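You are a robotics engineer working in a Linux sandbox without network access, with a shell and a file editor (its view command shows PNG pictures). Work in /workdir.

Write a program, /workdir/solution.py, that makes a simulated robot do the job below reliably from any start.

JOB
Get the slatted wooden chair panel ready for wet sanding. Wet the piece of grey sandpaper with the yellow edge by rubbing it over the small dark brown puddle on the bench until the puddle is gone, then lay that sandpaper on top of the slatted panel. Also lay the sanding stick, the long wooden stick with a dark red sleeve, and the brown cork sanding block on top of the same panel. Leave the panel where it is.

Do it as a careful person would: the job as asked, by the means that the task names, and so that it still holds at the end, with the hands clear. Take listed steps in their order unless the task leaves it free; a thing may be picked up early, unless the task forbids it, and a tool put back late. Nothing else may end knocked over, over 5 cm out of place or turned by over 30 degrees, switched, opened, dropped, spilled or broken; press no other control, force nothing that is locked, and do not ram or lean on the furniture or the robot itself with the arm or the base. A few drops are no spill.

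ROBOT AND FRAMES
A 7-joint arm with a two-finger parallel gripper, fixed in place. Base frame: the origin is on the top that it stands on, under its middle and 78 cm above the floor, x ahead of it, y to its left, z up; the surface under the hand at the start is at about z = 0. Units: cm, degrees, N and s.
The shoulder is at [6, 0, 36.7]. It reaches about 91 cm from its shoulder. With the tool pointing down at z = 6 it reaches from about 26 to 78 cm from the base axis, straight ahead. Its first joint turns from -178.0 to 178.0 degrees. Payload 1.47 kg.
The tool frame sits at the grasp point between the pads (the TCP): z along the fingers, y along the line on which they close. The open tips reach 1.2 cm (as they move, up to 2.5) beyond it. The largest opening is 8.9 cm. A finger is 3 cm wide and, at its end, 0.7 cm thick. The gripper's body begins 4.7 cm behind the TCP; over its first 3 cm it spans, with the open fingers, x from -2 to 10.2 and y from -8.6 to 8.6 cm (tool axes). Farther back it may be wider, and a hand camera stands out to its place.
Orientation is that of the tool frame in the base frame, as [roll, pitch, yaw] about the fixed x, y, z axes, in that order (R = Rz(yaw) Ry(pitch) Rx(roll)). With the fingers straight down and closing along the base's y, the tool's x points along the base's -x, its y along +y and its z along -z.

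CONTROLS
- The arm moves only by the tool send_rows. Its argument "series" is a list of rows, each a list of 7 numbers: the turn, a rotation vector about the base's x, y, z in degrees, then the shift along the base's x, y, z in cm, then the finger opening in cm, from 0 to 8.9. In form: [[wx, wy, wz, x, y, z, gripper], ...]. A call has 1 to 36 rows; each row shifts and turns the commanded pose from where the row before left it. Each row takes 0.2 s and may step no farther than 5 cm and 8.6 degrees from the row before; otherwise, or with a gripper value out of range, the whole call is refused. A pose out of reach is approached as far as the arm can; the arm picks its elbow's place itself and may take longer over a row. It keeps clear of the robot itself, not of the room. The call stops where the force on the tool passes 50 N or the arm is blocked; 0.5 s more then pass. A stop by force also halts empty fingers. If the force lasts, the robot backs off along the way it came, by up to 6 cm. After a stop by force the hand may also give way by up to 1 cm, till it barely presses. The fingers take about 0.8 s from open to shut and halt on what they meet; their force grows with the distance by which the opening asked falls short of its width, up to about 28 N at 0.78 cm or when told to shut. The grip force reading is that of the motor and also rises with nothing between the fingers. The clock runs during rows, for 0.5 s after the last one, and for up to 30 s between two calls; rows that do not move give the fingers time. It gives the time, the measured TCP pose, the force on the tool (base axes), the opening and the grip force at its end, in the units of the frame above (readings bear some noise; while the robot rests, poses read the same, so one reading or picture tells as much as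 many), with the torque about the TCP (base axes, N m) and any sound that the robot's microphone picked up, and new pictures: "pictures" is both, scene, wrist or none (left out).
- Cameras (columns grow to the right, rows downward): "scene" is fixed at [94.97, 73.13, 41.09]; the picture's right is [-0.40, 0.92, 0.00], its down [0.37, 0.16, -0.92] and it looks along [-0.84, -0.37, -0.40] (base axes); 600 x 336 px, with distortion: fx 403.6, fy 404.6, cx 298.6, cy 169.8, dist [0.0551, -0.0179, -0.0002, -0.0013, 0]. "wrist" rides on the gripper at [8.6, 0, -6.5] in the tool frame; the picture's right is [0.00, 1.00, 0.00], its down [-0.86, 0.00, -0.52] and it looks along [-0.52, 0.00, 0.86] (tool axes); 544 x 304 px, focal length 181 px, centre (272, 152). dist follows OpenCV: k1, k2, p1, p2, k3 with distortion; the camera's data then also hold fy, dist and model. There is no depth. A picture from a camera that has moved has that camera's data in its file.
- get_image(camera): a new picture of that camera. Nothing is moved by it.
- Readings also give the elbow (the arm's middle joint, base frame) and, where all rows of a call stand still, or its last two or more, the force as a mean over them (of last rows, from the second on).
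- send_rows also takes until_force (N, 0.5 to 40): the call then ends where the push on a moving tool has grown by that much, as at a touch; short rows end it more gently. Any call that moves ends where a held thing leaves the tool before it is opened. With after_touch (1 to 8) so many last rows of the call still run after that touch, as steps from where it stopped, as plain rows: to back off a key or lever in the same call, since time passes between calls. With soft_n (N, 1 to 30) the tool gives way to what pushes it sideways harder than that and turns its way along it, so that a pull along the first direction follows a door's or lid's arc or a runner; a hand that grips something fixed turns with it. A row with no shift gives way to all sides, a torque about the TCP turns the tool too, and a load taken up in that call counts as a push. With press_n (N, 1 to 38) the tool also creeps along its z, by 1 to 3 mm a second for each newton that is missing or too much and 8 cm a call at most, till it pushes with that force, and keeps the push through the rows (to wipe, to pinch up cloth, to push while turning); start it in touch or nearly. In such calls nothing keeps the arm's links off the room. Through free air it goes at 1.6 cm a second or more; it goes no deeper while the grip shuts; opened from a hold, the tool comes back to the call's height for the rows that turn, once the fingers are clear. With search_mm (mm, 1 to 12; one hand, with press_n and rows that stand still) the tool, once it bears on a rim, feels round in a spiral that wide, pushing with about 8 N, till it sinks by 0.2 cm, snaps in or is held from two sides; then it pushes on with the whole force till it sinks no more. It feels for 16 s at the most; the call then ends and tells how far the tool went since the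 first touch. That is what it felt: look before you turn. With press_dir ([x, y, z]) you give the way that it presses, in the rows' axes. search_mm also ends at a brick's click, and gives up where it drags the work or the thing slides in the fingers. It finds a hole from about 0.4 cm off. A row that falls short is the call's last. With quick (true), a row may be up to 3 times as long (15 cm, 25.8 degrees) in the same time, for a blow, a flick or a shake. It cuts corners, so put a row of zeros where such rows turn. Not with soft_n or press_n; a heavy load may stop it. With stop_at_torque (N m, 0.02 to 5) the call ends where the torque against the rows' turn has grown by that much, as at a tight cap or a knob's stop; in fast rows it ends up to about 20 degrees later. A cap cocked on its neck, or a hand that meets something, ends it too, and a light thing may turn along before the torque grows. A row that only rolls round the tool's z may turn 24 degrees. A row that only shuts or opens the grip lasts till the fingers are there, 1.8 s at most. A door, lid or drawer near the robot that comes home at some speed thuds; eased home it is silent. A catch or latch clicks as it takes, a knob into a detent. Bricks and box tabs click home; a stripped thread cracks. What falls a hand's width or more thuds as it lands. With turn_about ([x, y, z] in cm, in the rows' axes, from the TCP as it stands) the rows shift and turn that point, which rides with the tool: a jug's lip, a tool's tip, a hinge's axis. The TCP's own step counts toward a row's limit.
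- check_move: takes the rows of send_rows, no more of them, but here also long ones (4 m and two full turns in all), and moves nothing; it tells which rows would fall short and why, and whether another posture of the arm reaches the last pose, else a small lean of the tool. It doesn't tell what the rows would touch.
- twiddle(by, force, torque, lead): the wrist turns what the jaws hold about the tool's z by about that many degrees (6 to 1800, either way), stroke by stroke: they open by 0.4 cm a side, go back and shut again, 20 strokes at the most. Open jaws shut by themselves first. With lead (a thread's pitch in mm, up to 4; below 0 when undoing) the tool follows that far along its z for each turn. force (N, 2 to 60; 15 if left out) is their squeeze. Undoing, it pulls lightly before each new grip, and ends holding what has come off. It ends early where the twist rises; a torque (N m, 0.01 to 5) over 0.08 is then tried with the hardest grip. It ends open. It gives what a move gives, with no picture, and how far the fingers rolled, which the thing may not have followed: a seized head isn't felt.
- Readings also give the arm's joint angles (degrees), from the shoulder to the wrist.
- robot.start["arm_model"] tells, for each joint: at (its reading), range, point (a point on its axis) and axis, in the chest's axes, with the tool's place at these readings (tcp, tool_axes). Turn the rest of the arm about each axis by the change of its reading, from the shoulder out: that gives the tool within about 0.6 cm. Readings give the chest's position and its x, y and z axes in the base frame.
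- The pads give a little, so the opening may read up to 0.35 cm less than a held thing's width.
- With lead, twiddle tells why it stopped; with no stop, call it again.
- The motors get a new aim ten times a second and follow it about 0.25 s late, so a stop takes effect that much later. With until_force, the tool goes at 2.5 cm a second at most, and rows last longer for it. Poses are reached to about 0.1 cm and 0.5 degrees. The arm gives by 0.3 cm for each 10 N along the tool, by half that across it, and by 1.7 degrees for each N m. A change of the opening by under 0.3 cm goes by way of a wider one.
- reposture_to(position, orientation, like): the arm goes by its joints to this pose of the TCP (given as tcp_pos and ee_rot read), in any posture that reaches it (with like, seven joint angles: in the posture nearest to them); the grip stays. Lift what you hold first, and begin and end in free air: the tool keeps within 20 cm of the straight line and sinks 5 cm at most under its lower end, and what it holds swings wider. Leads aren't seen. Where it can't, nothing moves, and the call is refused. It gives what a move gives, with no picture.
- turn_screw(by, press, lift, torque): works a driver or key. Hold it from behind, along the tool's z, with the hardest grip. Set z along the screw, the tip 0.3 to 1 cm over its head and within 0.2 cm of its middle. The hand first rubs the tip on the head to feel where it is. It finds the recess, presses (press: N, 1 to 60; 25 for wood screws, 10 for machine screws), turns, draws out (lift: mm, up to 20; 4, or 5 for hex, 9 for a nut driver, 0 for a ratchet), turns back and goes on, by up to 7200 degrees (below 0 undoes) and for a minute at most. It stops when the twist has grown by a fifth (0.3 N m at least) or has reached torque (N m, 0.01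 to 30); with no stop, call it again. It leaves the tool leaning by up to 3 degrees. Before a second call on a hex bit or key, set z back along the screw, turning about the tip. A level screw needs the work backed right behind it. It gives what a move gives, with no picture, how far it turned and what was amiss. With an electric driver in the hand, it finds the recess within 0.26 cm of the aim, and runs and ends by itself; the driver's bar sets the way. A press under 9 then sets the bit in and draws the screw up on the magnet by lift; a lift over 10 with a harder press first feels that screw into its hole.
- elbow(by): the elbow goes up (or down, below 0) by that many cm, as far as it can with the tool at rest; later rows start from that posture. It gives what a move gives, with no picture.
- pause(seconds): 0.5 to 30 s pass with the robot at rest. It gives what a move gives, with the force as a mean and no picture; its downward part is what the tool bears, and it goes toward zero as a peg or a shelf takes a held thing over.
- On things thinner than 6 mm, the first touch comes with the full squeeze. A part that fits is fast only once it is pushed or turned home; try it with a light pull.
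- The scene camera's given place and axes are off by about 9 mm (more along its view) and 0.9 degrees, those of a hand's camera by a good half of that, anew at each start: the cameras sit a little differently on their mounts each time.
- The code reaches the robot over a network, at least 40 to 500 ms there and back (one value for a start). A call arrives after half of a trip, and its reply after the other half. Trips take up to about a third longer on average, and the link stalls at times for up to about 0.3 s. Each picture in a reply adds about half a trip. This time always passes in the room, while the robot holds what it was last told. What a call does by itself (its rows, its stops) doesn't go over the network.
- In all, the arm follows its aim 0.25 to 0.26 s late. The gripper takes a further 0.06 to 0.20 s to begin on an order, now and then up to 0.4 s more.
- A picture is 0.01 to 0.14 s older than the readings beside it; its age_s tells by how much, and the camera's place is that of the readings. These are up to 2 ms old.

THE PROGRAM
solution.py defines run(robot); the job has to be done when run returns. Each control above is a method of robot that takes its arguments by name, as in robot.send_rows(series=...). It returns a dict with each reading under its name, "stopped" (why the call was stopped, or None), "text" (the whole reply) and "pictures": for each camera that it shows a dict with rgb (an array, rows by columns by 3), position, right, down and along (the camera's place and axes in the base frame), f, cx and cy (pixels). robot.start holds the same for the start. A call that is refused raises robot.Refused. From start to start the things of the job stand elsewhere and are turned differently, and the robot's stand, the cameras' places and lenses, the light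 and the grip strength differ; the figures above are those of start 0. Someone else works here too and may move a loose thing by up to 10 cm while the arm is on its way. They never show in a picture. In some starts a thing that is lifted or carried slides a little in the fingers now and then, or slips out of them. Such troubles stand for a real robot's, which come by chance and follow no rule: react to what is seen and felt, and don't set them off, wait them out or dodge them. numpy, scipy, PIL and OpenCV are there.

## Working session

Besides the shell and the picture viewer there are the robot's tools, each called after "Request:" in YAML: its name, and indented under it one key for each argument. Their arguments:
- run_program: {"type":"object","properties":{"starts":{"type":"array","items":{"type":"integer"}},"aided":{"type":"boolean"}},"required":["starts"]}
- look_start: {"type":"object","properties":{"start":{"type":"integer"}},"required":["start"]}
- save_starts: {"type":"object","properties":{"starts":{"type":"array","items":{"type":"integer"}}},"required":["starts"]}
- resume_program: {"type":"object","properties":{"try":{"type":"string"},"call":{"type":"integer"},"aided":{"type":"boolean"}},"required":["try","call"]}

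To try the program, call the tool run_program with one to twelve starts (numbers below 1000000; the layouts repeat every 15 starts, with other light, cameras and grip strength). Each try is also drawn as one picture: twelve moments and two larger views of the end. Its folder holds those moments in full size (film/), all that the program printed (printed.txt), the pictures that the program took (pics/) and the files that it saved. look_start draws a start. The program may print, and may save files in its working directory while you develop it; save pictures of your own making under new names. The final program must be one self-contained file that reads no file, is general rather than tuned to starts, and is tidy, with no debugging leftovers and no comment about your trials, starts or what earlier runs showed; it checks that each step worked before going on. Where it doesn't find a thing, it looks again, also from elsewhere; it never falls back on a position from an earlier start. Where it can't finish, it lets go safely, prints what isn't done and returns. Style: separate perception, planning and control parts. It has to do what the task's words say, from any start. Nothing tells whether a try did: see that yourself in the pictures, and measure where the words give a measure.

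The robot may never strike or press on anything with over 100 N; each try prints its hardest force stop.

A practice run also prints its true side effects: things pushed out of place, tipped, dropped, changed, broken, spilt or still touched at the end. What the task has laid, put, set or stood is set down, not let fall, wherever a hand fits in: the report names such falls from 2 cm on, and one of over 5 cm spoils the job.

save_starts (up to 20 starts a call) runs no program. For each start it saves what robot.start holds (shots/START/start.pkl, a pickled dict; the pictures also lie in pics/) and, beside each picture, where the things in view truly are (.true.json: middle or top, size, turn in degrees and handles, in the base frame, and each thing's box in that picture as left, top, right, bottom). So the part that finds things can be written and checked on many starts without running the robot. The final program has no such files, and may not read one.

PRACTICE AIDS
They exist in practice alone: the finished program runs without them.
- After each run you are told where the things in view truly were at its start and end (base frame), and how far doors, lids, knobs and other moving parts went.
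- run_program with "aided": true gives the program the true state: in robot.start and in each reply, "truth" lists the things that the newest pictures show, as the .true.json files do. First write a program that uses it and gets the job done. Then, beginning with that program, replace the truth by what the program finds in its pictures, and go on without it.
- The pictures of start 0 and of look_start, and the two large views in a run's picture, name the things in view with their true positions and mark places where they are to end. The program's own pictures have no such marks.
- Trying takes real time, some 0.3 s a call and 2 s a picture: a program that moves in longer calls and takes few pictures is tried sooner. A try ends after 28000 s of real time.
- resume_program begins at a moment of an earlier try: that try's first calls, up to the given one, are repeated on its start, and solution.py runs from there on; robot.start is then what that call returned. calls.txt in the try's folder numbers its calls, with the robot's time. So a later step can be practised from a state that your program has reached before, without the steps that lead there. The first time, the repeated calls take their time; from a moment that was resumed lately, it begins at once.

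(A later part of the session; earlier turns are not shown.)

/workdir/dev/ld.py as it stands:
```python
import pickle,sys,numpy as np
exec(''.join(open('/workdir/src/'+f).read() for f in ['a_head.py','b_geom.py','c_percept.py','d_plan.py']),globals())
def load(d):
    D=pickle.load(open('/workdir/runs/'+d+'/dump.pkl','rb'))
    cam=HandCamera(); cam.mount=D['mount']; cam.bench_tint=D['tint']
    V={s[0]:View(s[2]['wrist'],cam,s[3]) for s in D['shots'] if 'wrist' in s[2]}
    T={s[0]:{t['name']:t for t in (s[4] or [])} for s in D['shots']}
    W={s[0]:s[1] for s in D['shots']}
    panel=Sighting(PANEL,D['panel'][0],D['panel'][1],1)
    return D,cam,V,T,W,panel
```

View /workdir/tmp/a.png

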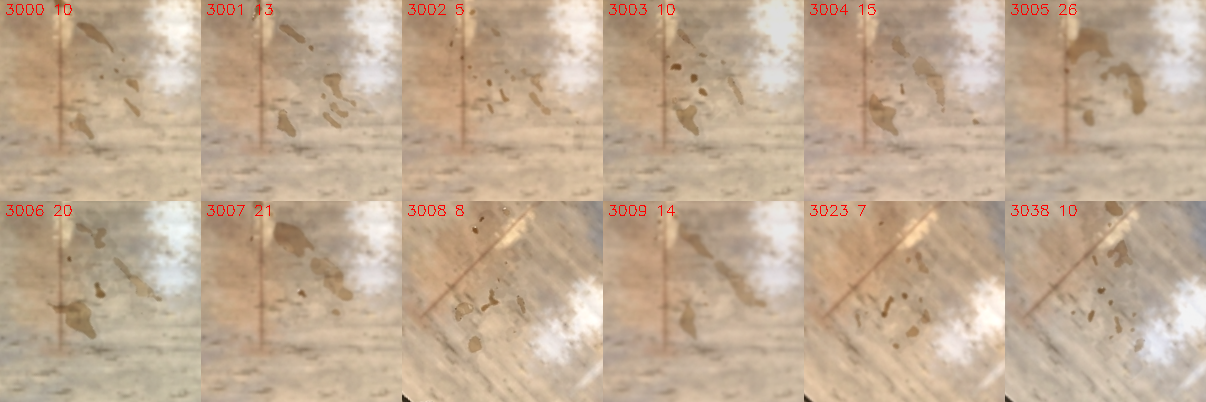

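Request:
run_program:
  starts: [3010,3011,3012,3013,3014,4005,4006,4007,4008,4009,4010,4011]
  aided: false

```text
start 3010: the program ran to its end; ended at 271 s after 103 calls; force stops 0; side effects: none; picture: runs/057_start3010/film.png
truly, at the start (base frame, cm): grey sandpaper middle [49.0, 63.6, 0.2], its own corners [[51.4, 70.0, 0.4], [44.2, 67.3, 0.2], [46.9, 57.9, 1.1], [54.2, 59.6, 0.0]], 100% lying open; slatted chair panel middle [10.0, 45.8, 1.4], turned 92.0 degrees; sanding stick middle [32.0, 47.1, 1.4], turned -92.0 degrees; sanding block middle [43.1, 20.0, 1.5], turned -119.0 degrees; glossy amber crest board middle [-33.8, 59.6, 4.1], turned 109.0 degrees
truly, at the end (base frame, cm): grey sandpaper middle [1.4, 53.4, 3.3], its own corners [[-1.8, 59.1, 4.0], [-3.4, 51.8, 2.7], [3.3, 48.0, 3.7], [7.1, 54.2, 2.8]], 89% lying open; slatted chair panel middle [10.0, 45.8, 1.4], turned 92.0 degrees; sanding stick middle [12.3, 46.5, 4.1], turned -88.0 degrees; sanding block middle [20.6, 40.0, 4.2], turned -88.0 degrees
Done.

start 3011: the program ran to its end; ended at 232 s after 89 calls; force stops 0; side effects: none; picture: runs/057_start3011/film.png
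truly, at the start (base frame, cm): grey sandpaper middle [49.0, 63.6, 0.2], its own corners [[51.4, 70.0, 0.4], [44.2, 67.3, 0.2], [46.9, 57.9, 1.1], [54.2, 59.6, 0.0]], 100% lying open; slatted chair panel middle [10.0, 45.8, 1.4], turned 92.0 degrees; sanding stick middle [34.7, 51.6, 1.4], turned 90.0 degrees; sanding block middle [41.2, 25.5, 1.5], turned -149.0 degrees; crumpled sandpaper scrap middle [66.6, 40.9, 0.4], its own corners [[67.4, 42.3, 0.1], [65.0, 41.5, 0.0], [65.7, 39.3, 0.0], [68.0, 40.5, 0.1]], 100% lying open; crumpled paper scrap middle [69.4, 45.5, 0.6], its own corners [[69.1, 48.9, 0.3], [65.9, 46.7, 0.4], [69.8, 42.0, 0.0], [73.3, 44.9, 0.1]], 100% lying open
truly, at the end (base frame, cm): grey sandpaper middle [1.5, 53.4, 3.3], its own corners [[-1.2, 59.4, 4.0], [-3.4, 52.1, 2.7], [3.6, 47.8, 3.1], [7.0, 54.7, 2.7]], 91% lying open; slatted chair panel middle [10.0, 45.8, 1.4], turned 92.0 degrees; sanding stick middle [12.1, 45.2, 4.1], turned 92.0 degrees; sanding block middle [20.3, 39.9, 4.2], turned -88.0 degrees
Done.

start 3012: the program ran to its end; ended at 252 s after 89 calls; force stops 0; side effects: none; picture: runs/057_start3012/film.png
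truly, at the start (base frame, cm): grey sandpaper middle [54.0, 63.6, 0.2], its own corners [[56.4, 70.0, 0.4], [49.2, 67.3, 0.2], [51.9, 57.9, 1.1], [59.2, 59.6, 0.0]], 100% lying open; slatted chair panel middle [15.0, 45.8, 1.4], turned 92.0 degrees; sanding stick middle [41.2, 50.7, 1.4], turned -80.0 degrees; sanding block middle [46.0, 21.2, 1.5], turned 170.0 degrees
truly, at the end (base frame, cm): grey sandpaper middle [6.9, 53.2, 3.4], its own corners [[4.5, 59.4, 4.0], [1.6, 52.3, 2.8], [8.5, 47.5, 3.6], [12.7, 53.7, 3.7]], 95% lying open; slatted chair panel middle [15.0, 45.8, 1.4], turned 92.0 degrees; sanding stick middle [17.1, 46.0, 4.1], turned -88.0 degrees; sanding block middle [25.2, 39.9, 4.2], turned -88.0 degrees
Done.

start 3013: the program ran to its end; ended at 249 s after 90 calls; force stops 0; side effects: none; picture: runs/057_start3013/film.png
truly, at the start (base frame, cm): grey sandpaper middle [54.0, 63.6, 0.2], its own corners [[56.4, 70.0, 0.4], [49.2, 67.3, 0.2], [51.9, 57.9, 1.1], [59.2, 59.6, 0.0]], 100% lying open; slatted chair panel middle [15.0, 45.8, 1.4], turned 92.0 degrees; sanding stick middle [36.2, 32.8, 1.4], turned -90.0 degrees; sanding block middle [47.7, 20.9, 1.5], turned 37.0 degrees
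truly, at the end (base frame, cm): grey sandpaper middle [6.0, 53.5, 3.4], its own corners [[3.0, 59.4, 4.4], [0.8, 52.1, 3.0], [8.1, 48.0, 3.6], [11.6, 54.6, 3.5]], 94% lying open; slatted chair panel middle [15.0, 45.8, 1.4], turned 92.0 degrees; sanding stick middle [17.4, 46.7, 4.1], turned -88.0 degrees; sanding block middle [25.4, 39.9, 4.2], turned 92.0 degrees
Done.

start 3014: the program ran to its end; ended at 249 s after 91 calls; force stops 0; side effects: none; picture: runs/057_start3014/film.png
truly, at the start (base frame, cm): grey sandpaper middle [54.0, 63.6, 0.2], its own corners [[56.4, 70.0, 0.4], [49.2, 67.3, 0.2], [51.9, 57.9, 1.1], [59.2, 59.6, 0.0]], 100% lying open; slatted chair panel middle [15.0, 45.8, 1.4], turned 92.0 degrees; sanding stick middle [44.7, 54.5, 1.4], turned -87.0 degrees; sanding block middle [43.6, 25.6, 1.5], turned -156.0 degrees
truly, at the end (base frame, cm): grey sandpaper middle [7.2, 53.3, 3.4], its own corners [[5.0, 59.3, 4.9], [2.1, 52.6, 2.7], [9.1, 47.6, 3.0], [12.7, 54.3, 2.9]], 90% lying open; slatted chair panel middle [15.0, 45.8, 1.4], turned 92.0 degrees; sanding stick middle [17.2, 46.1, 4.1], turned -88.0 degrees; sanding block middle [25.3, 39.7, 4.2], turned -88.0 degrees
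Done.

start 4005: the program ran to its end; ended at 253 s after 92 calls; force stops 0; side effects: none; picture: runs/057_start4005/film.png
truly, at the start (base frame, cm): grey sandpaper middle [49.0, 63.6, 0.2], its own corners [[51.4, 70.0, 0.4], [44.2, 67.3, 0.2], [46.9, 57.9, 1.1], [54.2, 59.6, 0.0]], 100% lying open; slatted chair panel middle [10.0, 45.8, 1.4], turned 92.0 degrees; sanding stick middle [35.3, 51.8, 1.4], turned -82.0 degrees; sanding block middle [39.9, 16.6, 1.5], turned -8.0 degrees
truly, at the end (base frame, cm): grey sandpaper middle [1.1, 53.3, 3.4], its own corners [[-1.4, 59.4, 4.2], [-3.9, 52.3, 2.7], [2.9, 47.6, 3.5], [6.6, 53.9, 2.7]], 88% lying open; slatted chair panel middle [10.0, 45.8, 1.4], turned 92.0 degrees; sanding stick middle [12.2, 46.2, 4.1], turned -88.0 degrees; sanding block middle [20.6, 40.0, 4.2], turned 92.0 degrees
Done.

start 4006: the program ran to its end; ended at 259 s after 99 calls; force stops 0; side effects: none; picture: runs/057_start4006/film.png
truly, at the start (base frame, cm): grey sandpaper middle [49.0, 63.6, 0.2], its own corners [[51.4, 70.0, 0.4], [44.2, 67.3, 0.2], [46.9, 57.9, 1.1], [54.2, 59.6, 0.0]], 100% lying open; slatted chair panel middle [10.0, 45.8, 1.4], turned 92.0 degrees; sanding stick middle [36.2, 50.7, 1.4], turned -80.0 degrees; sanding block middle [39.0, 19.6, 1.5], turned -146.0 degrees
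truly, at the end (base frame, cm): grey sandpaper middle [2.2, 53.4, 3.4], its own corners [[-0.3, 59.4, 4.6], [-2.8, 52.5, 2.7], [4.5, 47.8, 3.2], [7.6, 54.8, 2.8]], 90% lying open; slatted chair panel middle [10.0, 45.8, 1.4], turned 92.0 degrees; sanding stick middle [12.5, 46.3, 4.1], turned -88.0 degrees; sanding block middle [20.7, 40.1, 4.2], turned -88.0 degrees
Done.

start 4007: the program ran to its end; ended at 242 s after 90 calls; force stops 0; side effects: none; picture: runs/057_start4007/film.png
truly, at the start (base frame, cm): grey sandpaper middle [54.0, 63.6, 0.2], its own corners [[56.4, 70.0, 0.4], [49.2, 67.3, 0.2], [51.9, 57.9, 1.1], [59.2, 59.6, 0.0]], 100% lying open; slatted chair panel middle [15.0, 45.8, 1.4], turned 92.0 degrees; sanding stick middle [37.9, 56.2, 1.4], turned 87.0 degrees; sanding block middle [41.8, 24.1, 1.5], turned 117.0 degrees
truly, at the end (base frame, cm): grey sandpaper middle [5.8, 53.1, 3.3], its own corners [[3.1, 59.2, 3.9], [0.5, 51.9, 3.2], [7.4, 47.6, 3.9], [11.9, 53.5, 2.7]], 97% lying open; slatted chair panel middle [15.0, 45.8, 1.4], turned 92.0 degrees; sanding stick middle [17.2, 45.2, 4.1], turned 92.0 degrees; sanding block middle [25.6, 39.8, 4.2], turned 92.0 degrees
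Done.

start 4008: the program ran to its end; ended at 260 s after 89 calls; force stops 0; side effects: none; picture: runs/057_start4008/film.png
truly, at the start (base frame, cm): grey sandpaper middle [54.0, 63.6, 0.2], its own corners [[56.4, 70.0, 0.4], [49.2, 67.3, 0.2], [51.9, 57.9, 1.1], [59.2, 59.6, 0.0]], 100% lying open; slatted chair panel middle [15.0, 45.8, 1.4], turned 92.0 degrees; sanding stick middle [40.5, 48.0, 1.4], turned 93.0 degrees; sanding block middle [42.4, 16.9, 1.5], turned -100.0 degrees; crumpled sandpaper scrap middle [71.6, 40.9, 0.4], its own corners [[72.4, 42.3, 0.1], [70.0, 41.5, 0.0], [70.7, 39.3, 0.0], [73.0, 40.5, 0.1]], 100% lying open; crumpled paper scrap middle [74.4, 45.5, 0.6], its own corners [[74.1, 48.9, 0.3], [70.9, 46.7, 0.4], [74.8, 42.0, 0.0], [78.3, 44.9, 0.1]], 100% lying open
truly, at the end (base frame, cm): grey sandpaper middle [6.8, 53.4, 3.3], its own corners [[4.3, 59.5, 4.3], [1.8, 52.5, 2.7], [8.7, 47.7, 3.0], [12.4, 54.4, 2.8]], 92% lying open; slatted chair panel middle [15.0, 45.8, 1.4], turned 92.0 degrees; sanding stick middle [17.3, 45.2, 4.1], turned 92.0 degrees; sanding block middle [25.4, 39.9, 4.2], turned -88.0 degrees
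Done.

start 4009: the program ran to its end; ended at 242 s after 92 calls; force stops 0; side effects: none; picture: runs/057_start4009/film.png
truly, at the start (base frame, cm): grey sandpaper middle [59.0, 63.6, 0.2], its own corners [[61.4, 70.0, 0.4], [54.2, 67.3, 0.2], [56.9, 57.9, 1.1], [64.2, 59.6, 0.0]], 100% lying open; slatted chair panel middle [20.0, 45.8, 1.4], turned 92.0 degrees; sanding stick middle [46.2, 50.7, 1.4], turned -80.0 degrees; sanding block middle [49.0, 23.3, 1.5], turned -46.0 degrees; glossy amber crest board middle [-23.8, 59.6, 4.1], turned 109.0 degrees
truly, at the end (base frame, cm): grey sandpaper middle [10.6, 53.4, 3.3], its own corners [[7.7, 59.5, 3.1], [5.4, 52.1, 2.9], [11.8, 47.7, 3.2], [16.5, 53.6, 3.6]], 96% lying open; slatted chair panel middle [20.0, 45.8, 1.4], turned 92.0 degrees; sanding stick middle [22.2, 46.2, 4.1], turned -88.0 degrees; sanding block middle [30.3, 40.0, 4.2], turned 92.0 degrees
Done.

start 4010: the program ran to its end; ended at 245 s after 90 calls; force stops 0; side effects: none; picture: runs/057_start4010/film.png
truly, at the start (base frame, cm): grey sandpaper middle [59.0, 63.6, 0.2], its own corners [[61.4, 70.0, 0.4], [54.2, 67.3, 0.2], [56.9, 57.9, 1.1], [64.2, 59.6, 0.0]], 100% lying open; slatted chair panel middle [20.0, 45.8, 1.4], turned 92.0 degrees; sanding stick middle [48.5, 53.3, 1.4], turned 101.0 degrees; sanding block middle [52.9, 24.0, 1.5], turned 154.0 degrees; glossy amber crest board middle [-23.8, 59.6, 4.1], turned 109.0 degrees
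truly, at the end (base frame, cm): grey sandpaper middle [11.2, 53.1, 3.3], its own corners [[9.5, 59.5, 3.9], [6.0, 52.7, 2.7], [11.8, 47.4, 2.9], [17.0, 52.9, 3.3]], 95% lying open; slatted chair panel middle [20.0, 45.8, 1.4], turned 92.0 degrees; sanding stick middle [22.0, 45.0, 4.1], turned 92.0 degrees; sanding block middle [30.2, 39.9, 4.2], turned -88.0 degrees
Done.

start 4011: the program ran to its end; ended at 237 s after 89 calls; force stops 0; side effects: none; picture: runs/057_start4011/film.png
truly, at the start (base frame, cm): grey sandpaper middle [54.0, 63.6, 0.2], its own corners [[56.4, 70.0, 0.4], [49.2, 67.3, 0.2], [51.9, 57.9, 1.1], [59.2, 59.6, 0.0]], 100% lying open; slatted chair panel middle [15.0, 45.8, 1.4], turned 92.0 degrees; sanding stick middle [41.0, 48.1, 1.4], turned 100.0 degrees; sanding block middle [40.3, 21.0, 1.5], turned -122.0 degrees
truly, at the end (base frame, cm): grey sandpaper middle [6.1, 53.2, 3.3], its own corners [[3.9, 59.5, 4.1], [1.1, 52.5, 2.7], [7.8, 47.5, 3.4], [11.7, 53.7, 2.8]], 88% lying open; slatted chair panel middle [15.0, 45.8, 1.4], turned 92.0 degrees; sanding stick middle [17.2, 45.3, 4.1], turned 92.0 degrees; sanding block middle [25.5, 39.9, 4.2], turned -88.0 degrees
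Done.
```

```bash
cd /workdir && cat dev/res5.py | head -60; ALL=1 python3 dev/res5.py '057_*'; ls -la tmp/a.png; for d in runs/057_*; do echo $d; cat $d/printed.txt; done
```

```text
exec(open('/workdir/dev/ld.py').read())
import glob,json,re,os
from PIL import Image
cam=HandCamera()
def view(f,op=8.9):
    J=json.load(open(f)); P={k:np.array(v) if isinstance(v,list) else v for k,v in J.items()}; P['rgb']=np.array(Image.open(f[:-4]+'png').convert('RGB')); return View(P,cam,op)
rows=[]
for d in sorted(sum([glob.glob('/workdir/runs/'+a) for a in sys.argv[1:]],[])):
    F=sorted(glob.glob(d+'/pics/*_wrist.json')); Vs=[view(f) for f in F]
    cam.bench_tint=bench_tint(Vs[1:6]); pud=find(Vs[6:9],PUDDLE,np.array([57.,40,0]),28); site=pud.pos; pts=grid(site+[1.5,-1.5,0],9.5,0.095,0)
    near=[k for k,v in enumerate(Vs) if v.picture['position'][2]<20 and gap(v.picture['position'],site)<16 and k>8]
    first=max(range(6,9),key=lambda k:Vs[k].weight(pts).mean()); wipes=[k for k in near if abs((Vs[k].picture['position']-site)@heading(bearing(site)+90))>7]
    later=max(range(wipes[-1]+1,len(Vs)),key=lambda k:(Vs[k].weight(pts)**0.25).mean())
    ims=[]
    for k in [first]+(wipes if os.environ.get('ALL') else wipes[-1:])+[later]:
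        v=Vs[k]; im=v.sample(v.picture['rgb'],pts)[::-1,:,::-1].clip(0,255).astype(np.uint8).copy()
        cv2.putText(im,'%s #%s'%(d.split('start')[-1],F[k][-14:-11]),(4,14),0,0.45,(0,0,255),1); ims.append(im)
    print(d.split('/')[-1],'passes',len(wipes),[round(liquid_left(Vs[first],View(Vs[k].picture,cam,0.2,True),site)[0],3) for k in wipes],'calls',len(open(d+'/calls.txt').readlines()))
    rows+=ims
while len(rows)%6: rows.append(rows[0]*0)
cv2.imwrite('/workdir/tmp/a.png',np.vstack([np.hstack(rows[i:i+6]) for i in range(0,len(rows),6)]))
057_start3010 passes 2 [0.685, 0.006] calls 103
057_start3011 passes 2 [0.879, 0.006] calls 89
057_start3012 passes 2 [0.757, 0.021] calls 89
057_start3013 passes 2 [0.884, 0.031] calls 90
057_start3014 passes 3 [0.726, 0.005, 0.005] calls 91
057_start4005 passes 2 [0.55, 0.022] calls 92
057_start4006 passes 2 [0.663, 0.02] calls 99
057_start4007 passes 2 [0.741, 0.027] calls 90
057_start4008 passes 2 [0.88, 0.003] calls 89
057_start4009 passes 2 [0.955, 0.016] calls 92
057_start4010 passes 2 [0.937, 0.015] calls 90
057_start4011 passes 2 [0.819, 0.014] calls 89
-rw-r--r-- 1 agent agent 2524418 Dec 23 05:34 tmp/a.png
runs/057_start3010
Done.
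runs/057_start3011
Done.
runs/057_start3012
Done.
runs/057_start3013
Done.
runs/057_start3014
Done.
runs/057_start4005
Done.
runs/057_start4006
Done.
runs/057_start4007
Done.
runs/057_start4008
Done.
runs/057_start4009
Done.
runs/057_start4010
Done.
runs/057_start4011
Done.
```

View /workdir/runs/057_start3010/film.png

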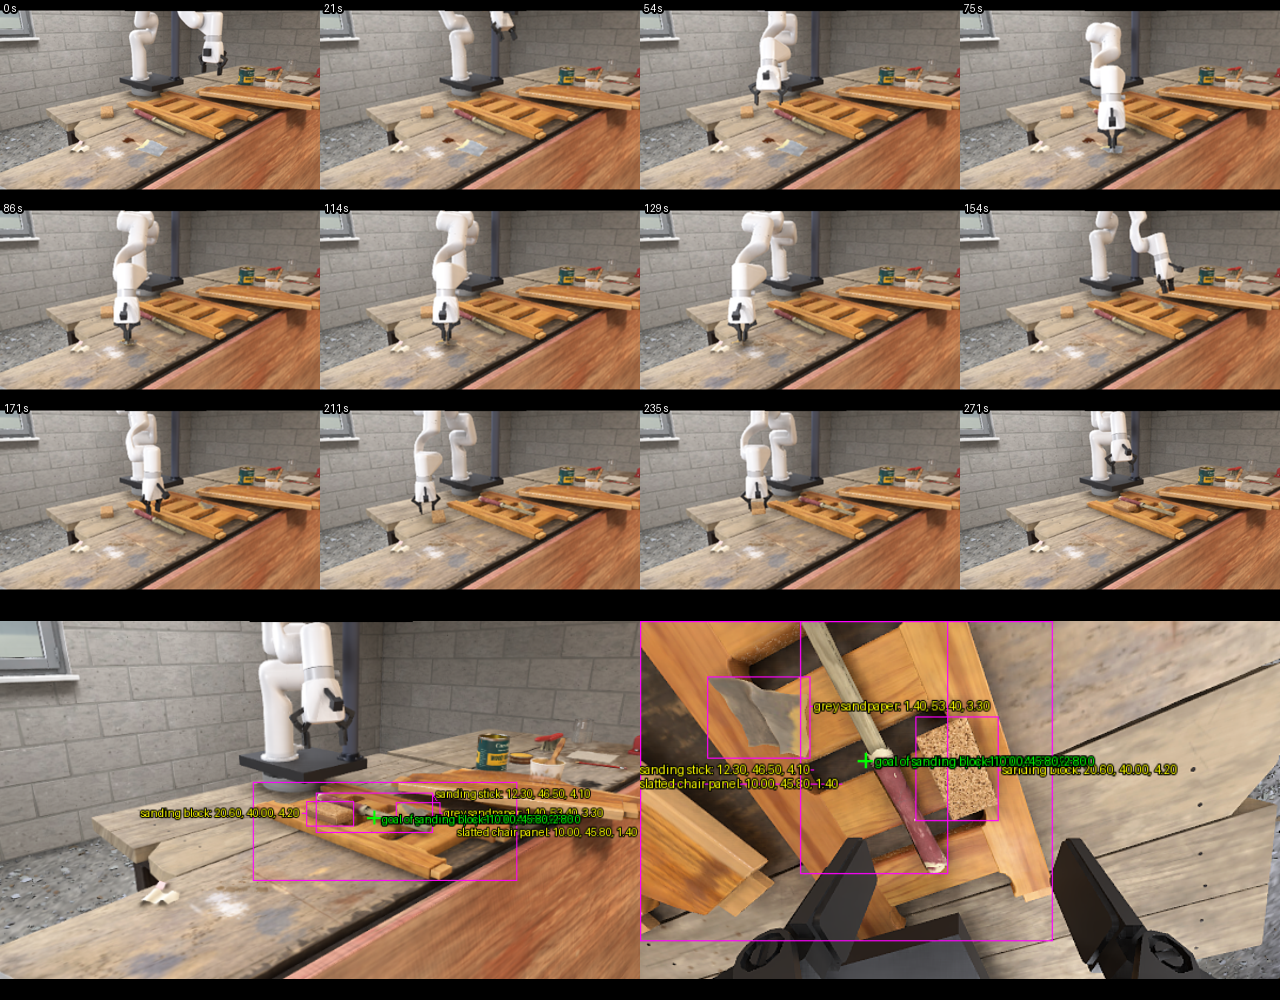

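```bash
cd /workdir && python3 dev/res5.py '057_*' >/dev/null; python3 - <<'E'
import cv2
im=cv2.imread('/workdir/tmp/a.png'); print(im.shape)
E
for s in 3010 4006 3011; do echo == $s; sed -n '48,110p' runs/057_start$s/calls.txt | cut -c1-150; done | head -150
```

```text
(1206, 1206, 3)
== 3010
48 155.9 s send_rows
49 156.8 s send_rows
50 162.1 s send_rows
51 163.0 s send_rows
52 167.7 s send_rows
53 168.6 s send_rows
54 171.0 s send_rows
55 173.6 s send_rows
56 175.3 s send_rows
57 176.6 s send_rows
58 177.9 s send_rows
59 186.5 s send_rows
60 189.1 s send_rows
61 190.8 s send_rows
62 192.3 s send_rows
63 193.2 s send_rows
64 194.7 s send_rows
65 195.7 s send_rows
66 200.6 s send_rows
67 201.7 s send_rows
68 204.0 s send_rows
69 204.9 s send_rows
70 206.2 s send_rows
71 208.7 s send_rows
72 210.4 s send_rows
73 211.4 s send_rows
74 213.3 s send_rows
75 214.6 s send_rows
76 216.5 s send_rows
77 217.8 s send_rows
78 219.8 s send_rows
79 220.7 s send_rows
80 222.5 s send_rows
81 223.4 s send_rows
82 225.4 s send_rows
83 226.3 s send_rows
84 227.7 s send_rows
85 230.2 s send_rows
86 231.9 s send_rows
87 233.2 s send_rows
88 234.6 s send_rows
89 244.9 s send_rows
90 247.4 s send_rows
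91 249.1 s send_rows
92 250.6 s send_rows
93 251.5 s send_rows
94 253.3 s send_rows
95 254.2 s send_rows
96 256.1 s send_rows
97 257.0 s send_rows
98 260.4 s send_rows
99 261.4 s send_rows
100 265.4 s send_rows
101 266.3 s send_rows
102 269.7 s send_rows
103 270.6 s send_rows
== 4006
48 155.0 s send_rows
49 157.3 s send_rows
50 158.1 s send_rows
51 162.8 s send_rows
52 163.7 s send_rows
53 168.2 s send_rows
54 169.1 s send_rows
55 170.9 s send_rows
56 173.4 s send_rows
57 175.1 s send_rows
58 176.4 s send_rows
59 177.7 s send_rows
60 188.1 s send_rows
61 190.7 s send_rows
62 192.4 s send_rows
63 193.9 s send_rows
64 194.9 s send_rows
65 196.3 s send_rows
66 197.2 s send_rows
67 201.4 s send_rows
68 202.3 s send_rows
69 204.1 s send_rows
70 204.9 s send_rows
71 206.2 s send_rows
72 208.5 s send_rows
73 209.9 s send_rows
74 211.2 s send_rows
75 212.1 s send_rows
76 213.8 s send_rows
77 214.7 s send_rows
78 216.4 s send_rows
79 217.3 s send_rows
80 218.6 s send_rows
81 221.0 s send_rows
82 222.7 s send_rows
83 224.0 s send_rows
84 225.3 s send_rows
85 233.8 s send_rows
86 236.1 s send_rows
87 237.8 s send_rows
88 239.3 s send_rows
89 240.2 s send_rows
90 241.9 s send_rows
91 242.7 s send_rows
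92 244.8 s send_rows
93 245.7 s send_rows
94 248.7 s send_rows
95 249.6 s send_rows
96 253.6 s send_rows
97 254.5 s send_rows
98 258.0 s send_rows
99 258.9 s send_rows
== 3011
48 146.6 s send_rows
49 147.3 s send_rows
50 152.0 s send_rows
51 152.8 s send_rows
52 156.7 s send_rows
53 157.4 s send_rows
54 159.3 s send_rows
55 161.7 s send_rows
56 163.2 s send_rows
57 164.4 s send_rows
58 165.6 s send_rows
59 175.5 s send_rows
60 177.9 s send_rows
61 179.5 s send_rows
62 180.9 s send_rows
63 181.6 s send_rows
64 183.0 s send_rows
65 183.8 s send_rows
66 188.2 s send_rows
67 189.0 s send_rows
68 190.5 s send_rows
69 191.3 s send_rows
70 192.4 s send_rows
71 194.8 s send_rows
72 196.3 s send_rows
73 197.5 s send_rows
74 198.6 s send_rows
75 209.3 s send_rows
76 211.6 s send_rows
77 213.4 s send_rows
78 214.8 s send_rows
79 215.5 s send_rows
80 217.1 s send_rows
81 217.9 s send_rows
82 219.6 s send_rows
83 220.4 s send_rows
84 223.0 s send_rows
85 223.8 s send_rows
86 227.2 s send_rows
```

View /workdir/tmp/a.png

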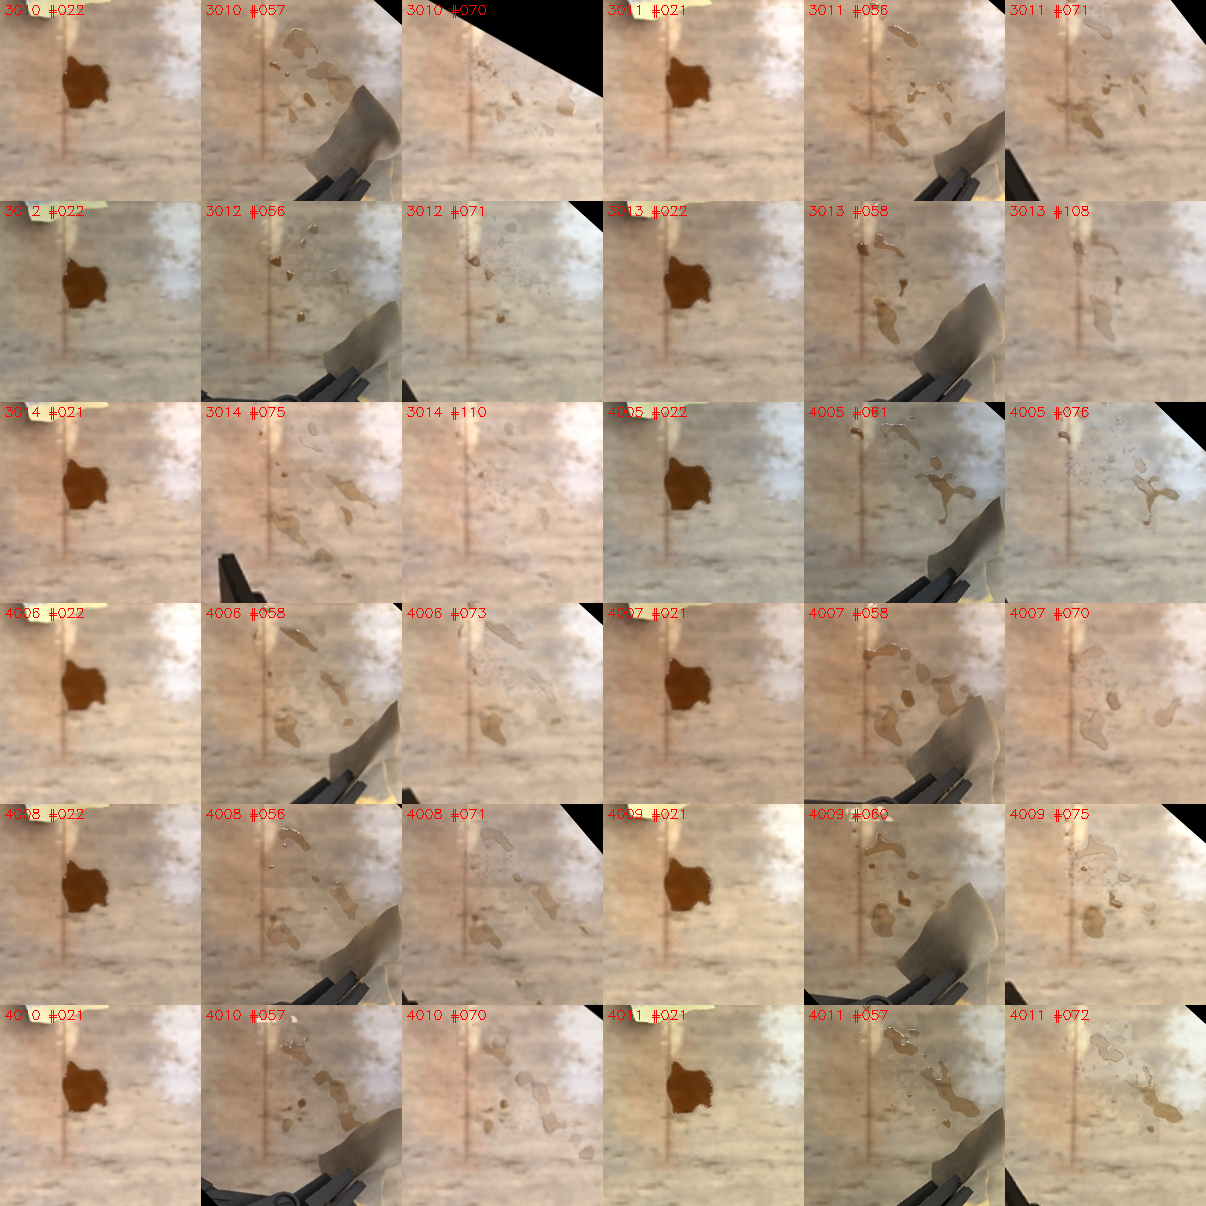

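```bash
cd /workdir && cat dev/picsheet.py; ls runs/057_start3010/pics/*.png | tail -18; ls runs/057_start4006/pics/*.png | tail -16; python3 dev/picsheet.py 057_start3010:84; cp tmp/a.png tmp/b.png;  python3 dev/picsheet.py 057_start4006:84
```

```text
import sys,glob,cv2,numpy as np
rows=[]
for a in sys.argv[1:]:
    d,first=a.split(':'); F=[f for f in sorted(glob.glob('/workdir/runs/%s/pics/*_wrist.png'%d)) if int(f[-13:-10])>=int(first)]
    for f in F:
        im=cv2.resize(cv2.imread(f),(272,152),interpolation=cv2.INTER_AREA); cv2.putText(im,d[-4:]+' '+f[-13:-10],(4,14),0,0.45,(0,0,255),1); rows.append(im)
    while len(rows)%6: rows.append(rows[0]*0)
cv2.imwrite('/workdir/tmp/a.png',np.vstack([np.hstack(rows[i:i+6]) for i in range(0,len(rows),6)]))
runs/057_start3010/pics/022_wrist.png
runs/057_start3010/pics/024_wrist.png
runs/057_start3010/pics/027_wrist.png
runs/057_start3010/pics/057_wrist.png
runs/057_start3010/pics/067_wrist.png
runs/057_start3010/pics/070_wrist.png
runs/057_start3010/pics/072_wrist.png
runs/057_start3010/pics/086_wrist.png
runs/057_start3010/pics/089_wrist.png
runs/057_start3010/pics/091_wrist.png
runs/057_start3010/pics/102_wrist.png
runs/057_start3010/pics/105_wrist.png
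runs/057_start3010/pics/107_wrist.png
runs/057_start3010/pics/121_wrist.png
runs/057_start3010/pics/123_wrist.png
runs/057_start3010/pics/126_wrist.png
runs/057_start3010/pics/128_wrist.png
runs/057_start3010/pics/130_wrist.png
runs/057_start4006/pics/027_wrist.png
runs/057_start4006/pics/058_wrist.png
runs/057_start4006/pics/068_wrist.png
runs/057_start4006/pics/071_wrist.png
runs/057_start4006/pics/073_wrist.png
runs/057_start4006/pics/087_wrist.png
runs/057_start4006/pics/090_wrist.png
runs/057_start4006/pics/092_wrist.png
runs/057_start4006/pics/097_wrist.png
runs/057_start4006/pics/100_wrist.png
runs/057_start4006/pics/102_wrist.png
runs/057_start4006/pics/116_wrist.png
runs/057_start4006/pics/118_wrist.png
runs/057_start4006/pics/121_wrist.png
runs/057_start4006/pics/123_wrist.png
runs/057_start4006/pics/125_wrist.png
```

View /workdir/tmp/b.png

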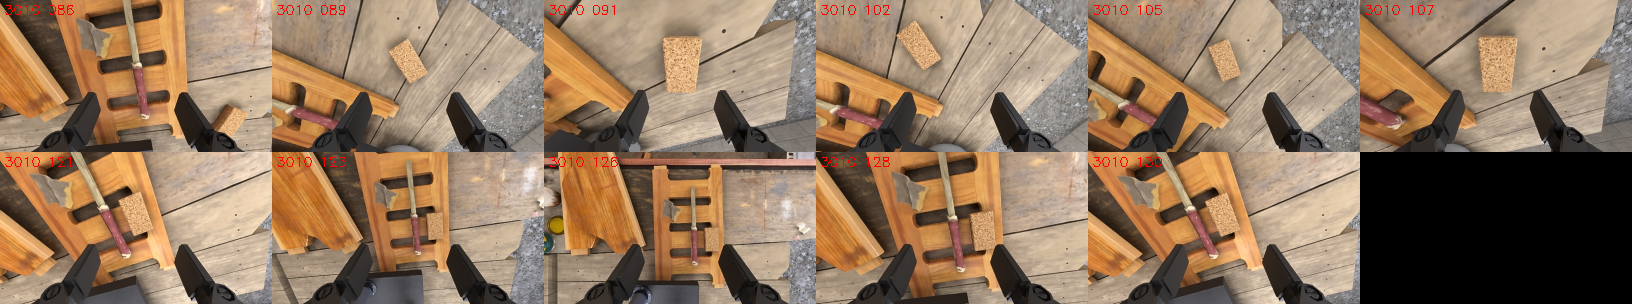

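View /workdir/tmp/a.png

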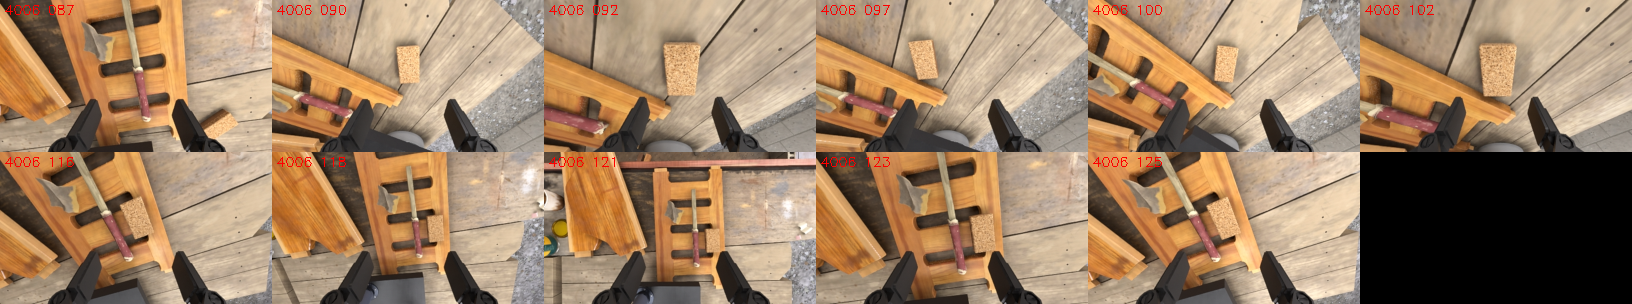

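Request:
run_program:
  starts: [4012,4013,4014,4015,4016,4017,4018,4019,4020,4022,4028,4043]
  aided: false

```text
start 4012: the program ran to its end; ended at 247 s after 89 calls; force stops 0; side effects: none; picture: runs/058_start4012/film.png
truly, at the start (base frame, cm): grey sandpaper middle [49.0, 63.6, 0.2], its own corners [[51.4, 70.0, 0.4], [44.2, 67.3, 0.2], [46.9, 57.9, 1.1], [54.2, 59.6, 0.0]], 100% lying open; slatted chair panel middle [10.0, 45.8, 1.4], turned 92.0 degrees; sanding stick middle [33.6, 50.9, 1.4], turned -85.0 degrees; sanding block middle [42.7, 24.6, 1.5], turned 69.0 degrees
truly, at the end (base frame, cm): grey sandpaper middle [1.1, 53.4, 3.3], its own corners [[-2.4, 59.1, 4.2], [-3.6, 51.6, 2.7], [3.4, 48.1, 3.0], [6.8, 55.0, 2.7]], 93% lying open; slatted chair panel middle [10.0, 45.8, 1.4], turned 92.0 degrees; sanding stick middle [12.2, 46.1, 4.1], turned -88.0 degrees; sanding block middle [20.4, 39.8, 4.2], turned 92.0 degrees
Done.

start 4013: the program ran to its end; ended at 252 s after 101 calls; force stops 0; side effects: none; picture: runs/058_start4013/film.png
truly, at the start (base frame, cm): grey sandpaper middle [62.0, 28.0, 0.2], its own corners [[68.2, 30.9, 0.4], [61.2, 34.1, 0.2], [56.4, 25.5, 1.1], [62.8, 21.5, 0.0]], 100% lying open; slatted chair panel middle [21.7, 43.0, 1.4], turned 47.0 degrees; sanding stick middle [48.5, 28.5, 1.4], turned 51.0 degrees; sanding block middle [24.5, 8.0, 1.5], turned -94.0 degrees
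truly, at the end (base frame, cm): grey sandpaper middle [20.0, 54.9, 3.5], its own corners [[19.6, 61.4, 4.6], [15.1, 55.4, 2.7], [19.8, 49.1, 3.5], [25.4, 53.9, 2.7]], 86% lying open; slatted chair panel middle [21.7, 43.0, 1.4], turned 47.0 degrees; sanding stick middle [23.2, 41.2, 4.1], turned 47.0 degrees; sanding block middle [25.1, 31.5, 4.2], turned -133.0 degrees
Done.

start 4014: the program ran to its end; ended at 253 s after 92 calls; force stops 0; side effects: none; picture: runs/058_start4014/film.png
truly, at the start (base frame, cm): grey sandpaper middle [54.0, 63.6, 0.2], its own corners [[56.4, 70.0, 0.4], [49.2, 67.3, 0.2], [51.9, 57.9, 1.1], [59.2, 59.6, 0.0]], 100% lying open; slatted chair panel middle [15.0, 45.8, 1.4], turned 92.0 degrees; sanding stick middle [41.2, 50.7, 1.4], turned -80.0 degrees; sanding block middle [38.8, 19.3, 1.5], turned 96.0 degrees
truly, at the end (base frame, cm): grey sandpaper middle [7.4, 53.8, 3.4], its own corners [[5.6, 59.9, 5.0], [2.3, 53.5, 2.7], [9.4, 48.1, 2.9], [12.9, 54.9, 2.7]], 90% lying open; slatted chair panel middle [15.0, 45.8, 1.4], turned 92.0 degrees; sanding stick middle [17.1, 46.3, 4.1], turned -89.0 degrees; sanding block middle [25.6, 39.8, 4.2], turned 92.0 degrees
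Done.

start 4015: the program ran to its end; ended at 259 s after 101 calls; force stops 0; side effects: none; picture: runs/058_start4015/film.png
truly, at the start (base frame, cm): grey sandpaper middle [49.0, 63.6, 0.2], its own corners [[51.4, 70.0, 0.4], [44.2, 67.3, 0.2], [46.9, 57.9, 1.1], [54.2, 59.6, 0.0]], 100% lying open; slatted chair panel middle [10.0, 45.8, 1.4], turned 92.0 degrees; sanding stick middle [32.0, 47.1, 1.4], turned -92.0 degrees; sanding block middle [43.1, 20.0, 1.5], turned -119.0 degrees
truly, at the end (base frame, cm): grey sandpaper middle [0.8, 53.3, 3.3], its own corners [[-1.7, 59.3, 4.3], [-4.4, 52.3, 2.7], [2.8, 47.7, 3.4], [6.5, 54.2, 2.8]], 93% lying open; slatted chair panel middle [10.0, 45.8, 1.4], turned 92.0 degrees; sanding stick middle [12.3, 46.5, 4.1], turned -88.0 degrees; sanding block middle [20.8, 40.0, 4.2], turned -88.0 degrees
Done.

start 4016: the program ran to its end; ended at 253 s after 89 calls; force stops 0; side effects: none; picture: runs/058_start4016/film.png
truly, at the start (base frame, cm): grey sandpaper middle [49.0, 63.6, 0.2], its own corners [[51.4, 70.0, 0.4], [44.2, 67.3, 0.2], [46.9, 57.9, 1.1], [54.2, 59.6, 0.0]], 100% lying open; slatted chair panel middle [10.0, 45.8, 1.4], turned 92.0 degrees; sanding stick middle [34.7, 51.6, 1.4], turned 90.0 degrees; sanding block middle [41.2, 25.5, 1.5], turned -149.0 degrees
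truly, at the end (base frame, cm): grey sandpaper middle [1.6, 53.2, 3.3], its own corners [[-1.2, 59.2, 3.9], [-3.3, 51.9, 2.7], [3.4, 47.6, 3.5], [7.2, 53.8, 2.7]], 90% lying open; slatted chair panel middle [10.0, 45.8, 1.4], turned 92.0 degrees; sanding stick middle [12.4, 45.2, 4.1], turned 92.0 degrees; sanding block middle [20.5, 40.1, 4.2], turned -88.0 degrees
Done.

start 4017: the program ran to its end; ended at 265 s after 89 calls; force stops 0; side effects: none; picture: runs/058_start4017/film.png
truly, at the start (base frame, cm): grey sandpaper middle [54.0, 63.6, 0.2], its own corners [[56.4, 70.0, 0.4], [49.2, 67.3, 0.2], [51.9, 57.9, 1.1], [59.2, 59.6, 0.0]], 100% lying open; slatted chair panel middle [15.0, 45.8, 1.4], turned 92.0 degrees; sanding stick middle [41.2, 50.7, 1.4], turned -80.0 degrees; sanding block middle [46.0, 21.2, 1.5], turned 170.0 degrees
truly, at the end (base frame, cm): grey sandpaper middle [7.0, 52.9, 3.3], its own corners [[4.8, 59.2, 4.3], [1.7, 52.3, 2.7], [8.6, 47.2, 3.4], [12.8, 53.4, 2.8]], 94% lying open; slatted chair panel middle [15.0, 45.8, 1.4], turned 92.0 degrees; sanding stick middle [17.2, 46.1, 4.1], turned -88.0 degrees; sanding block middle [25.4, 39.8, 4.2], turned -88.0 degrees
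Done.

start 4018: the program ran to its end; ended at 249 s after 101 calls; force stops 0; side effects: none; picture: runs/058_start4018/film.png
truly, at the start (base frame, cm): grey sandpaper middle [54.0, 63.6, 0.2], its own corners [[56.4, 70.0, 0.4], [49.2, 67.3, 0.2], [51.9, 57.9, 1.1], [59.2, 59.6, 0.0]], 100% lying open; slatted chair panel middle [15.0, 45.8, 1.4], turned 92.0 degrees; sanding stick middle [36.2, 32.8, 1.4], turned -90.0 degrees; sanding block middle [47.7, 20.9, 1.5], turned 37.0 degrees; crumpled sandpaper scrap middle [71.6, 40.9, 0.4], its own corners [[72.4, 42.3, 0.1], [70.0, 41.5, 0.0], [70.7, 39.3, 0.0], [73.0, 40.5, 0.1]], 100% lying open
truly, at the end (base frame, cm): grey sandpaper middle [7.0, 53.1, 3.3], its own corners [[4.5, 59.3, 3.7], [1.9, 52.1, 2.7], [8.6, 47.4, 3.7], [12.8, 53.5, 3.2]], 92% lying open; slatted chair panel middle [15.0, 45.8, 1.4], turned 92.0 degrees; sanding stick middle [17.6, 46.6, 4.1], turned -88.0 degrees; sanding block middle [25.4, 40.1, 4.2], turned 92.0 degrees
Done.

start 4019: the program ran to its end; ended at 242 s after 89 calls; force stops 0; side effects: none; picture: runs/058_start4019/film.png
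truly, at the start (base frame, cm): grey sandpaper middle [54.0, 63.6, 0.2], its own corners [[56.4, 70.0, 0.4], [49.2, 67.3, 0.2], [51.9, 57.9, 1.1], [59.2, 59.6, 0.0]], 100% lying open; slatted chair panel middle [15.0, 45.8, 1.4], turned 92.0 degrees; sanding stick middle [44.7, 54.5, 1.4], turned -87.0 degrees; sanding block middle [43.6, 25.6, 1.5], turned -156.0 degrees; glossy amber crest board middle [-28.8, 59.6, 4.1], turned 109.0 degrees; pale crest board middle [-34.7, 63.9, 1.4], turned -85.0 degrees
truly, at the end (base frame, cm): grey sandpaper middle [7.0, 53.2, 3.4], its own corners [[4.6, 59.3, 4.3], [1.9, 52.2, 2.7], [8.8, 47.5, 3.4], [12.6, 53.9, 2.7]], 89% lying open; slatted chair panel middle [15.0, 45.8, 1.4], turned 92.0 degrees; sanding stick middle [17.1, 45.9, 4.1], turned -88.0 degrees; sanding block middle [25.2, 39.8, 4.2], turned -88.0 degrees
Done.

start 4020: the program ran to its end; ended at 266 s after 90 calls; force stops 0; side effects: none; picture: runs/058_start4020/film.png
truly, at the start (base frame, cm): grey sandpaper middle [49.0, 63.6, 0.2], its own corners [[51.4, 70.0, 0.4], [44.2, 67.3, 0.2], [46.9, 57.9, 1.1], [54.2, 59.6, 0.0]], 100% lying open; slatted chair panel middle [10.0, 45.8, 1.4], turned 92.0 degrees; sanding stick middle [35.3, 51.8, 1.4], turned -82.0 degrees; sanding block middle [39.9, 16.6, 1.5], turned -8.0 degrees; crumpled sandpaper scrap middle [66.6, 40.9, 0.4], its own corners [[67.4, 42.3, 0.1], [65.0, 41.5, 0.0], [65.7, 39.3, 0.0], [68.0, 40.5, 0.1]], 100% lying open; crumpled paper scrap middle [69.4, 45.5, 0.6], its own corners [[69.1, 48.9, 0.3], [65.9, 46.7, 0.4], [69.8, 42.0, 0.0], [73.3, 44.9, 0.1]], 100% lying open
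truly, at the end (base frame, cm): grey sandpaper middle [1.1, 52.9, 3.3], its own corners [[-1.9, 58.8, 4.0], [-3.8, 51.5, 2.7], [3.3, 47.4, 3.4], [6.6, 54.0, 2.9]], 93% lying open; slatted chair panel middle [10.0, 45.8, 1.4], turned 92.0 degrees; sanding stick middle [12.5, 46.3, 4.1], turned -88.0 degrees; sanding block middle [20.6, 40.2, 4.2], turned 92.0 degrees
Done.

start 4022: the program ran to its end; ended at 248 s after 89 calls; force stops 0; side effects: none; picture: runs/058_start4022/film.png
truly, at the start (base frame, cm): grey sandpaper middle [54.0, 63.6, 0.2], its own corners [[56.4, 70.0, 0.4], [49.2, 67.3, 0.2], [51.9, 57.9, 1.1], [59.2, 59.6, 0.0]], 100% lying open; slatted chair panel middle [15.0, 45.8, 1.4], turned 92.0 degrees; sanding stick middle [37.9, 56.2, 1.4], turned 87.0 degrees; sanding block middle [41.8, 24.1, 1.5], turned 117.0 degrees; glossy amber crest board middle [-28.8, 59.6, 4.1], turned 109.0 degrees; pale crest board middle [-34.7, 63.9, 1.4], turned -85.0 degrees
truly, at the end (base frame, cm): grey sandpaper middle [7.1, 53.1, 3.4], its own corners [[4.5, 59.1, 4.5], [2.2, 51.9, 2.7], [8.8, 47.5, 3.0], [12.6, 54.1, 3.1]], 89% lying open; slatted chair panel middle [15.0, 45.8, 1.4], turned 92.0 degrees; sanding stick middle [16.8, 45.1, 4.1], turned 92.0 degrees; sanding block middle [25.2, 39.6, 4.2], turned 92.0 degrees
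Done.

start 4028: the program ran to its end; ended at 270 s after 101 calls; force stops 0; side effects: none; picture: runs/058_start4028/film.png
truly, at the start (base frame, cm): grey sandpaper middle [62.0, 28.0, 0.2], its own corners [[68.2, 30.9, 0.4], [61.2, 34.1, 0.2], [56.4, 25.5, 1.1], [62.8, 21.5, 0.0]], 100% lying open; slatted chair panel middle [21.7, 43.0, 1.4], turned 47.0 degrees; sanding stick middle [48.5, 28.5, 1.4], turned 51.0 degrees; sanding block middle [24.5, 8.0, 1.5], turned -94.0 degrees; crumpled sandpaper scrap middle [58.3, -0.4, 0.4], its own corners [[59.9, 0.0, 0.1], [57.7, 1.1, 0.0], [56.6, -0.9, 0.0], [59.1, -1.8, 0.1]], 100% lying open; crumpled paper scrap middle [63.6, 0.9, 0.6], its own corners [[65.8, 3.4, 0.3], [61.9, 4.2, 0.4], [61.4, -2.0, 0.0], [66.0, -2.4, 0.1]], 100% lying open
truly, at the end (base frame, cm): grey sandpaper middle [20.6, 54.8, 3.3], its own corners [[19.5, 61.3, 3.7], [15.4, 54.9, 2.9], [21.2, 49.0, 4.4], [26.2, 54.1, 3.1]], 91% lying open; slatted chair panel middle [21.7, 43.0, 1.4], turned 47.0 degrees; sanding stick middle [23.1, 41.0, 4.1], turned 47.0 degrees; sanding block middle [25.1, 31.6, 4.2], turned -133.0 degrees
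Done.

start 4043: the program ran to its end; ended at 258 s after 100 calls; force stops 0; side effects: none; picture: runs/058_start4043/film.png
truly, at the start (base frame, cm): grey sandpaper middle [62.0, 28.0, 0.2], its own corners [[68.2, 30.9, 0.4], [61.2, 34.1, 0.2], [56.4, 25.5, 1.1], [62.8, 21.5, 0.0]], 100% lying open; slatted chair panel middle [21.7, 43.0, 1.4], turned 47.0 degrees; sanding stick middle [48.5, 28.5, 1.4], turned 51.0 degrees; sanding block middle [24.5, 8.0, 1.5], turned -94.0 degrees; glossy amber crest board middle [0.6, 83.7, 4.1], turned 64.0 degrees
truly, at the end (base frame, cm): grey sandpaper middle [20.9, 54.6, 3.4], its own corners [[20.1, 61.1, 4.4], [15.7, 55.0, 2.7], [21.3, 48.7, 3.4], [26.5, 54.0, 3.4]], 88% lying open; slatted chair panel middle [21.7, 43.0, 1.4], turned 47.0 degrees; sanding stick middle [22.9, 41.2, 4.1], turned 47.0 degrees; sanding block middle [24.8, 31.5, 4.2], turned -133.0 degrees
Done.
```

```bash
cd /workdir && python3 dev/res5.py '058_*'; cp tmp/a.png tmp/b.png; python3 dev/picsheet.py 058_start4015:66 058_start4018:66 058_start4013:84; for s in 4015 4018; do echo == $s; awk 'NR>=48{printf "%s:%s ",$1,$2}' runs/058_start$s/calls.txt; echo; done
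```

```text
058_start4012 passes 2 [0.608, 0.017] calls 89
058_start4013 passes 1 [0.033] calls 101
058_start4014 passes 2 [0.595, 0.042] calls 92
058_start4015 passes 2 [0.609, 0.009] calls 101
058_start4016 passes 2 [0.492, 0.015] calls 89
058_start4017 passes 2 [0.532, 0.051] calls 89
058_start4018 passes 2 [0.808, 0.005] calls 101
058_start4019 passes 3 [0.633, 0.011, 0.013] calls 89
058_start4020 passes 2 [0.521, 0.008] calls 90
058_start4022 passes 2 [0.644, 0.026] calls 89
058_start4028 passes 1 [0.059] calls 101
058_start4043 passes 2 [0.611, 0.027] calls 100
== 4015
48:153.6 49:154.9 50:156.1 51:158.3 52:159.1 53:163.9 54:164.7 55:168.8 56:169.7 57:171.7 58:174.2 59:175.8 60:176.9 61:178.2 62:186.6 63:189.0 64:190.8 65:192.2 66:193.0 67:194.9 68:195.7 69:200.0 70:200.8 71:202.8 72:203.6 73:204.8 74:206.6 75:207.8 76:209.6 77:210.4 78:211.9 79:212.7 80:214.5 81:215.3 82:216.6 83:219.0 84:220.8 85:222.0 86:223.2 87:234.1 88:236.4 89:238.4 90:239.8 91:240.6 92:242.2 93:243.0 94:244.8 95:245.7 96:248.7 97:249.5 98:253.3 99:254.1 100:257.7 101:258.5 
== 4018
48:124.3 49:132.0 50:138.8 51:140.4 52:141.6 53:143.2 54:148.2 55:150.1 56:151.3 57:156.8 58:158.4 59:159.2 60:161.5 61:162.2 62:166.3 63:167.1 64:170.6 65:171.4 66:173.2 67:175.6 68:177.2 69:178.3 70:179.5 71:189.5 72:191.8 73:193.8 74:195.2 75:195.9 76:197.5 77:198.3 78:202.8 79:203.5 80:205.1 81:205.9 82:207.0 83:209.3 84:210.9 85:212.1 86:213.3 87:225.5 88:228.0 89:229.8 90:231.2 91:232.1 92:233.8 93:234.5 94:236.3 95:237.1 96:240.3 97:241.1 98:244.6 99:245.4 100:248.4 101:249.2 
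```

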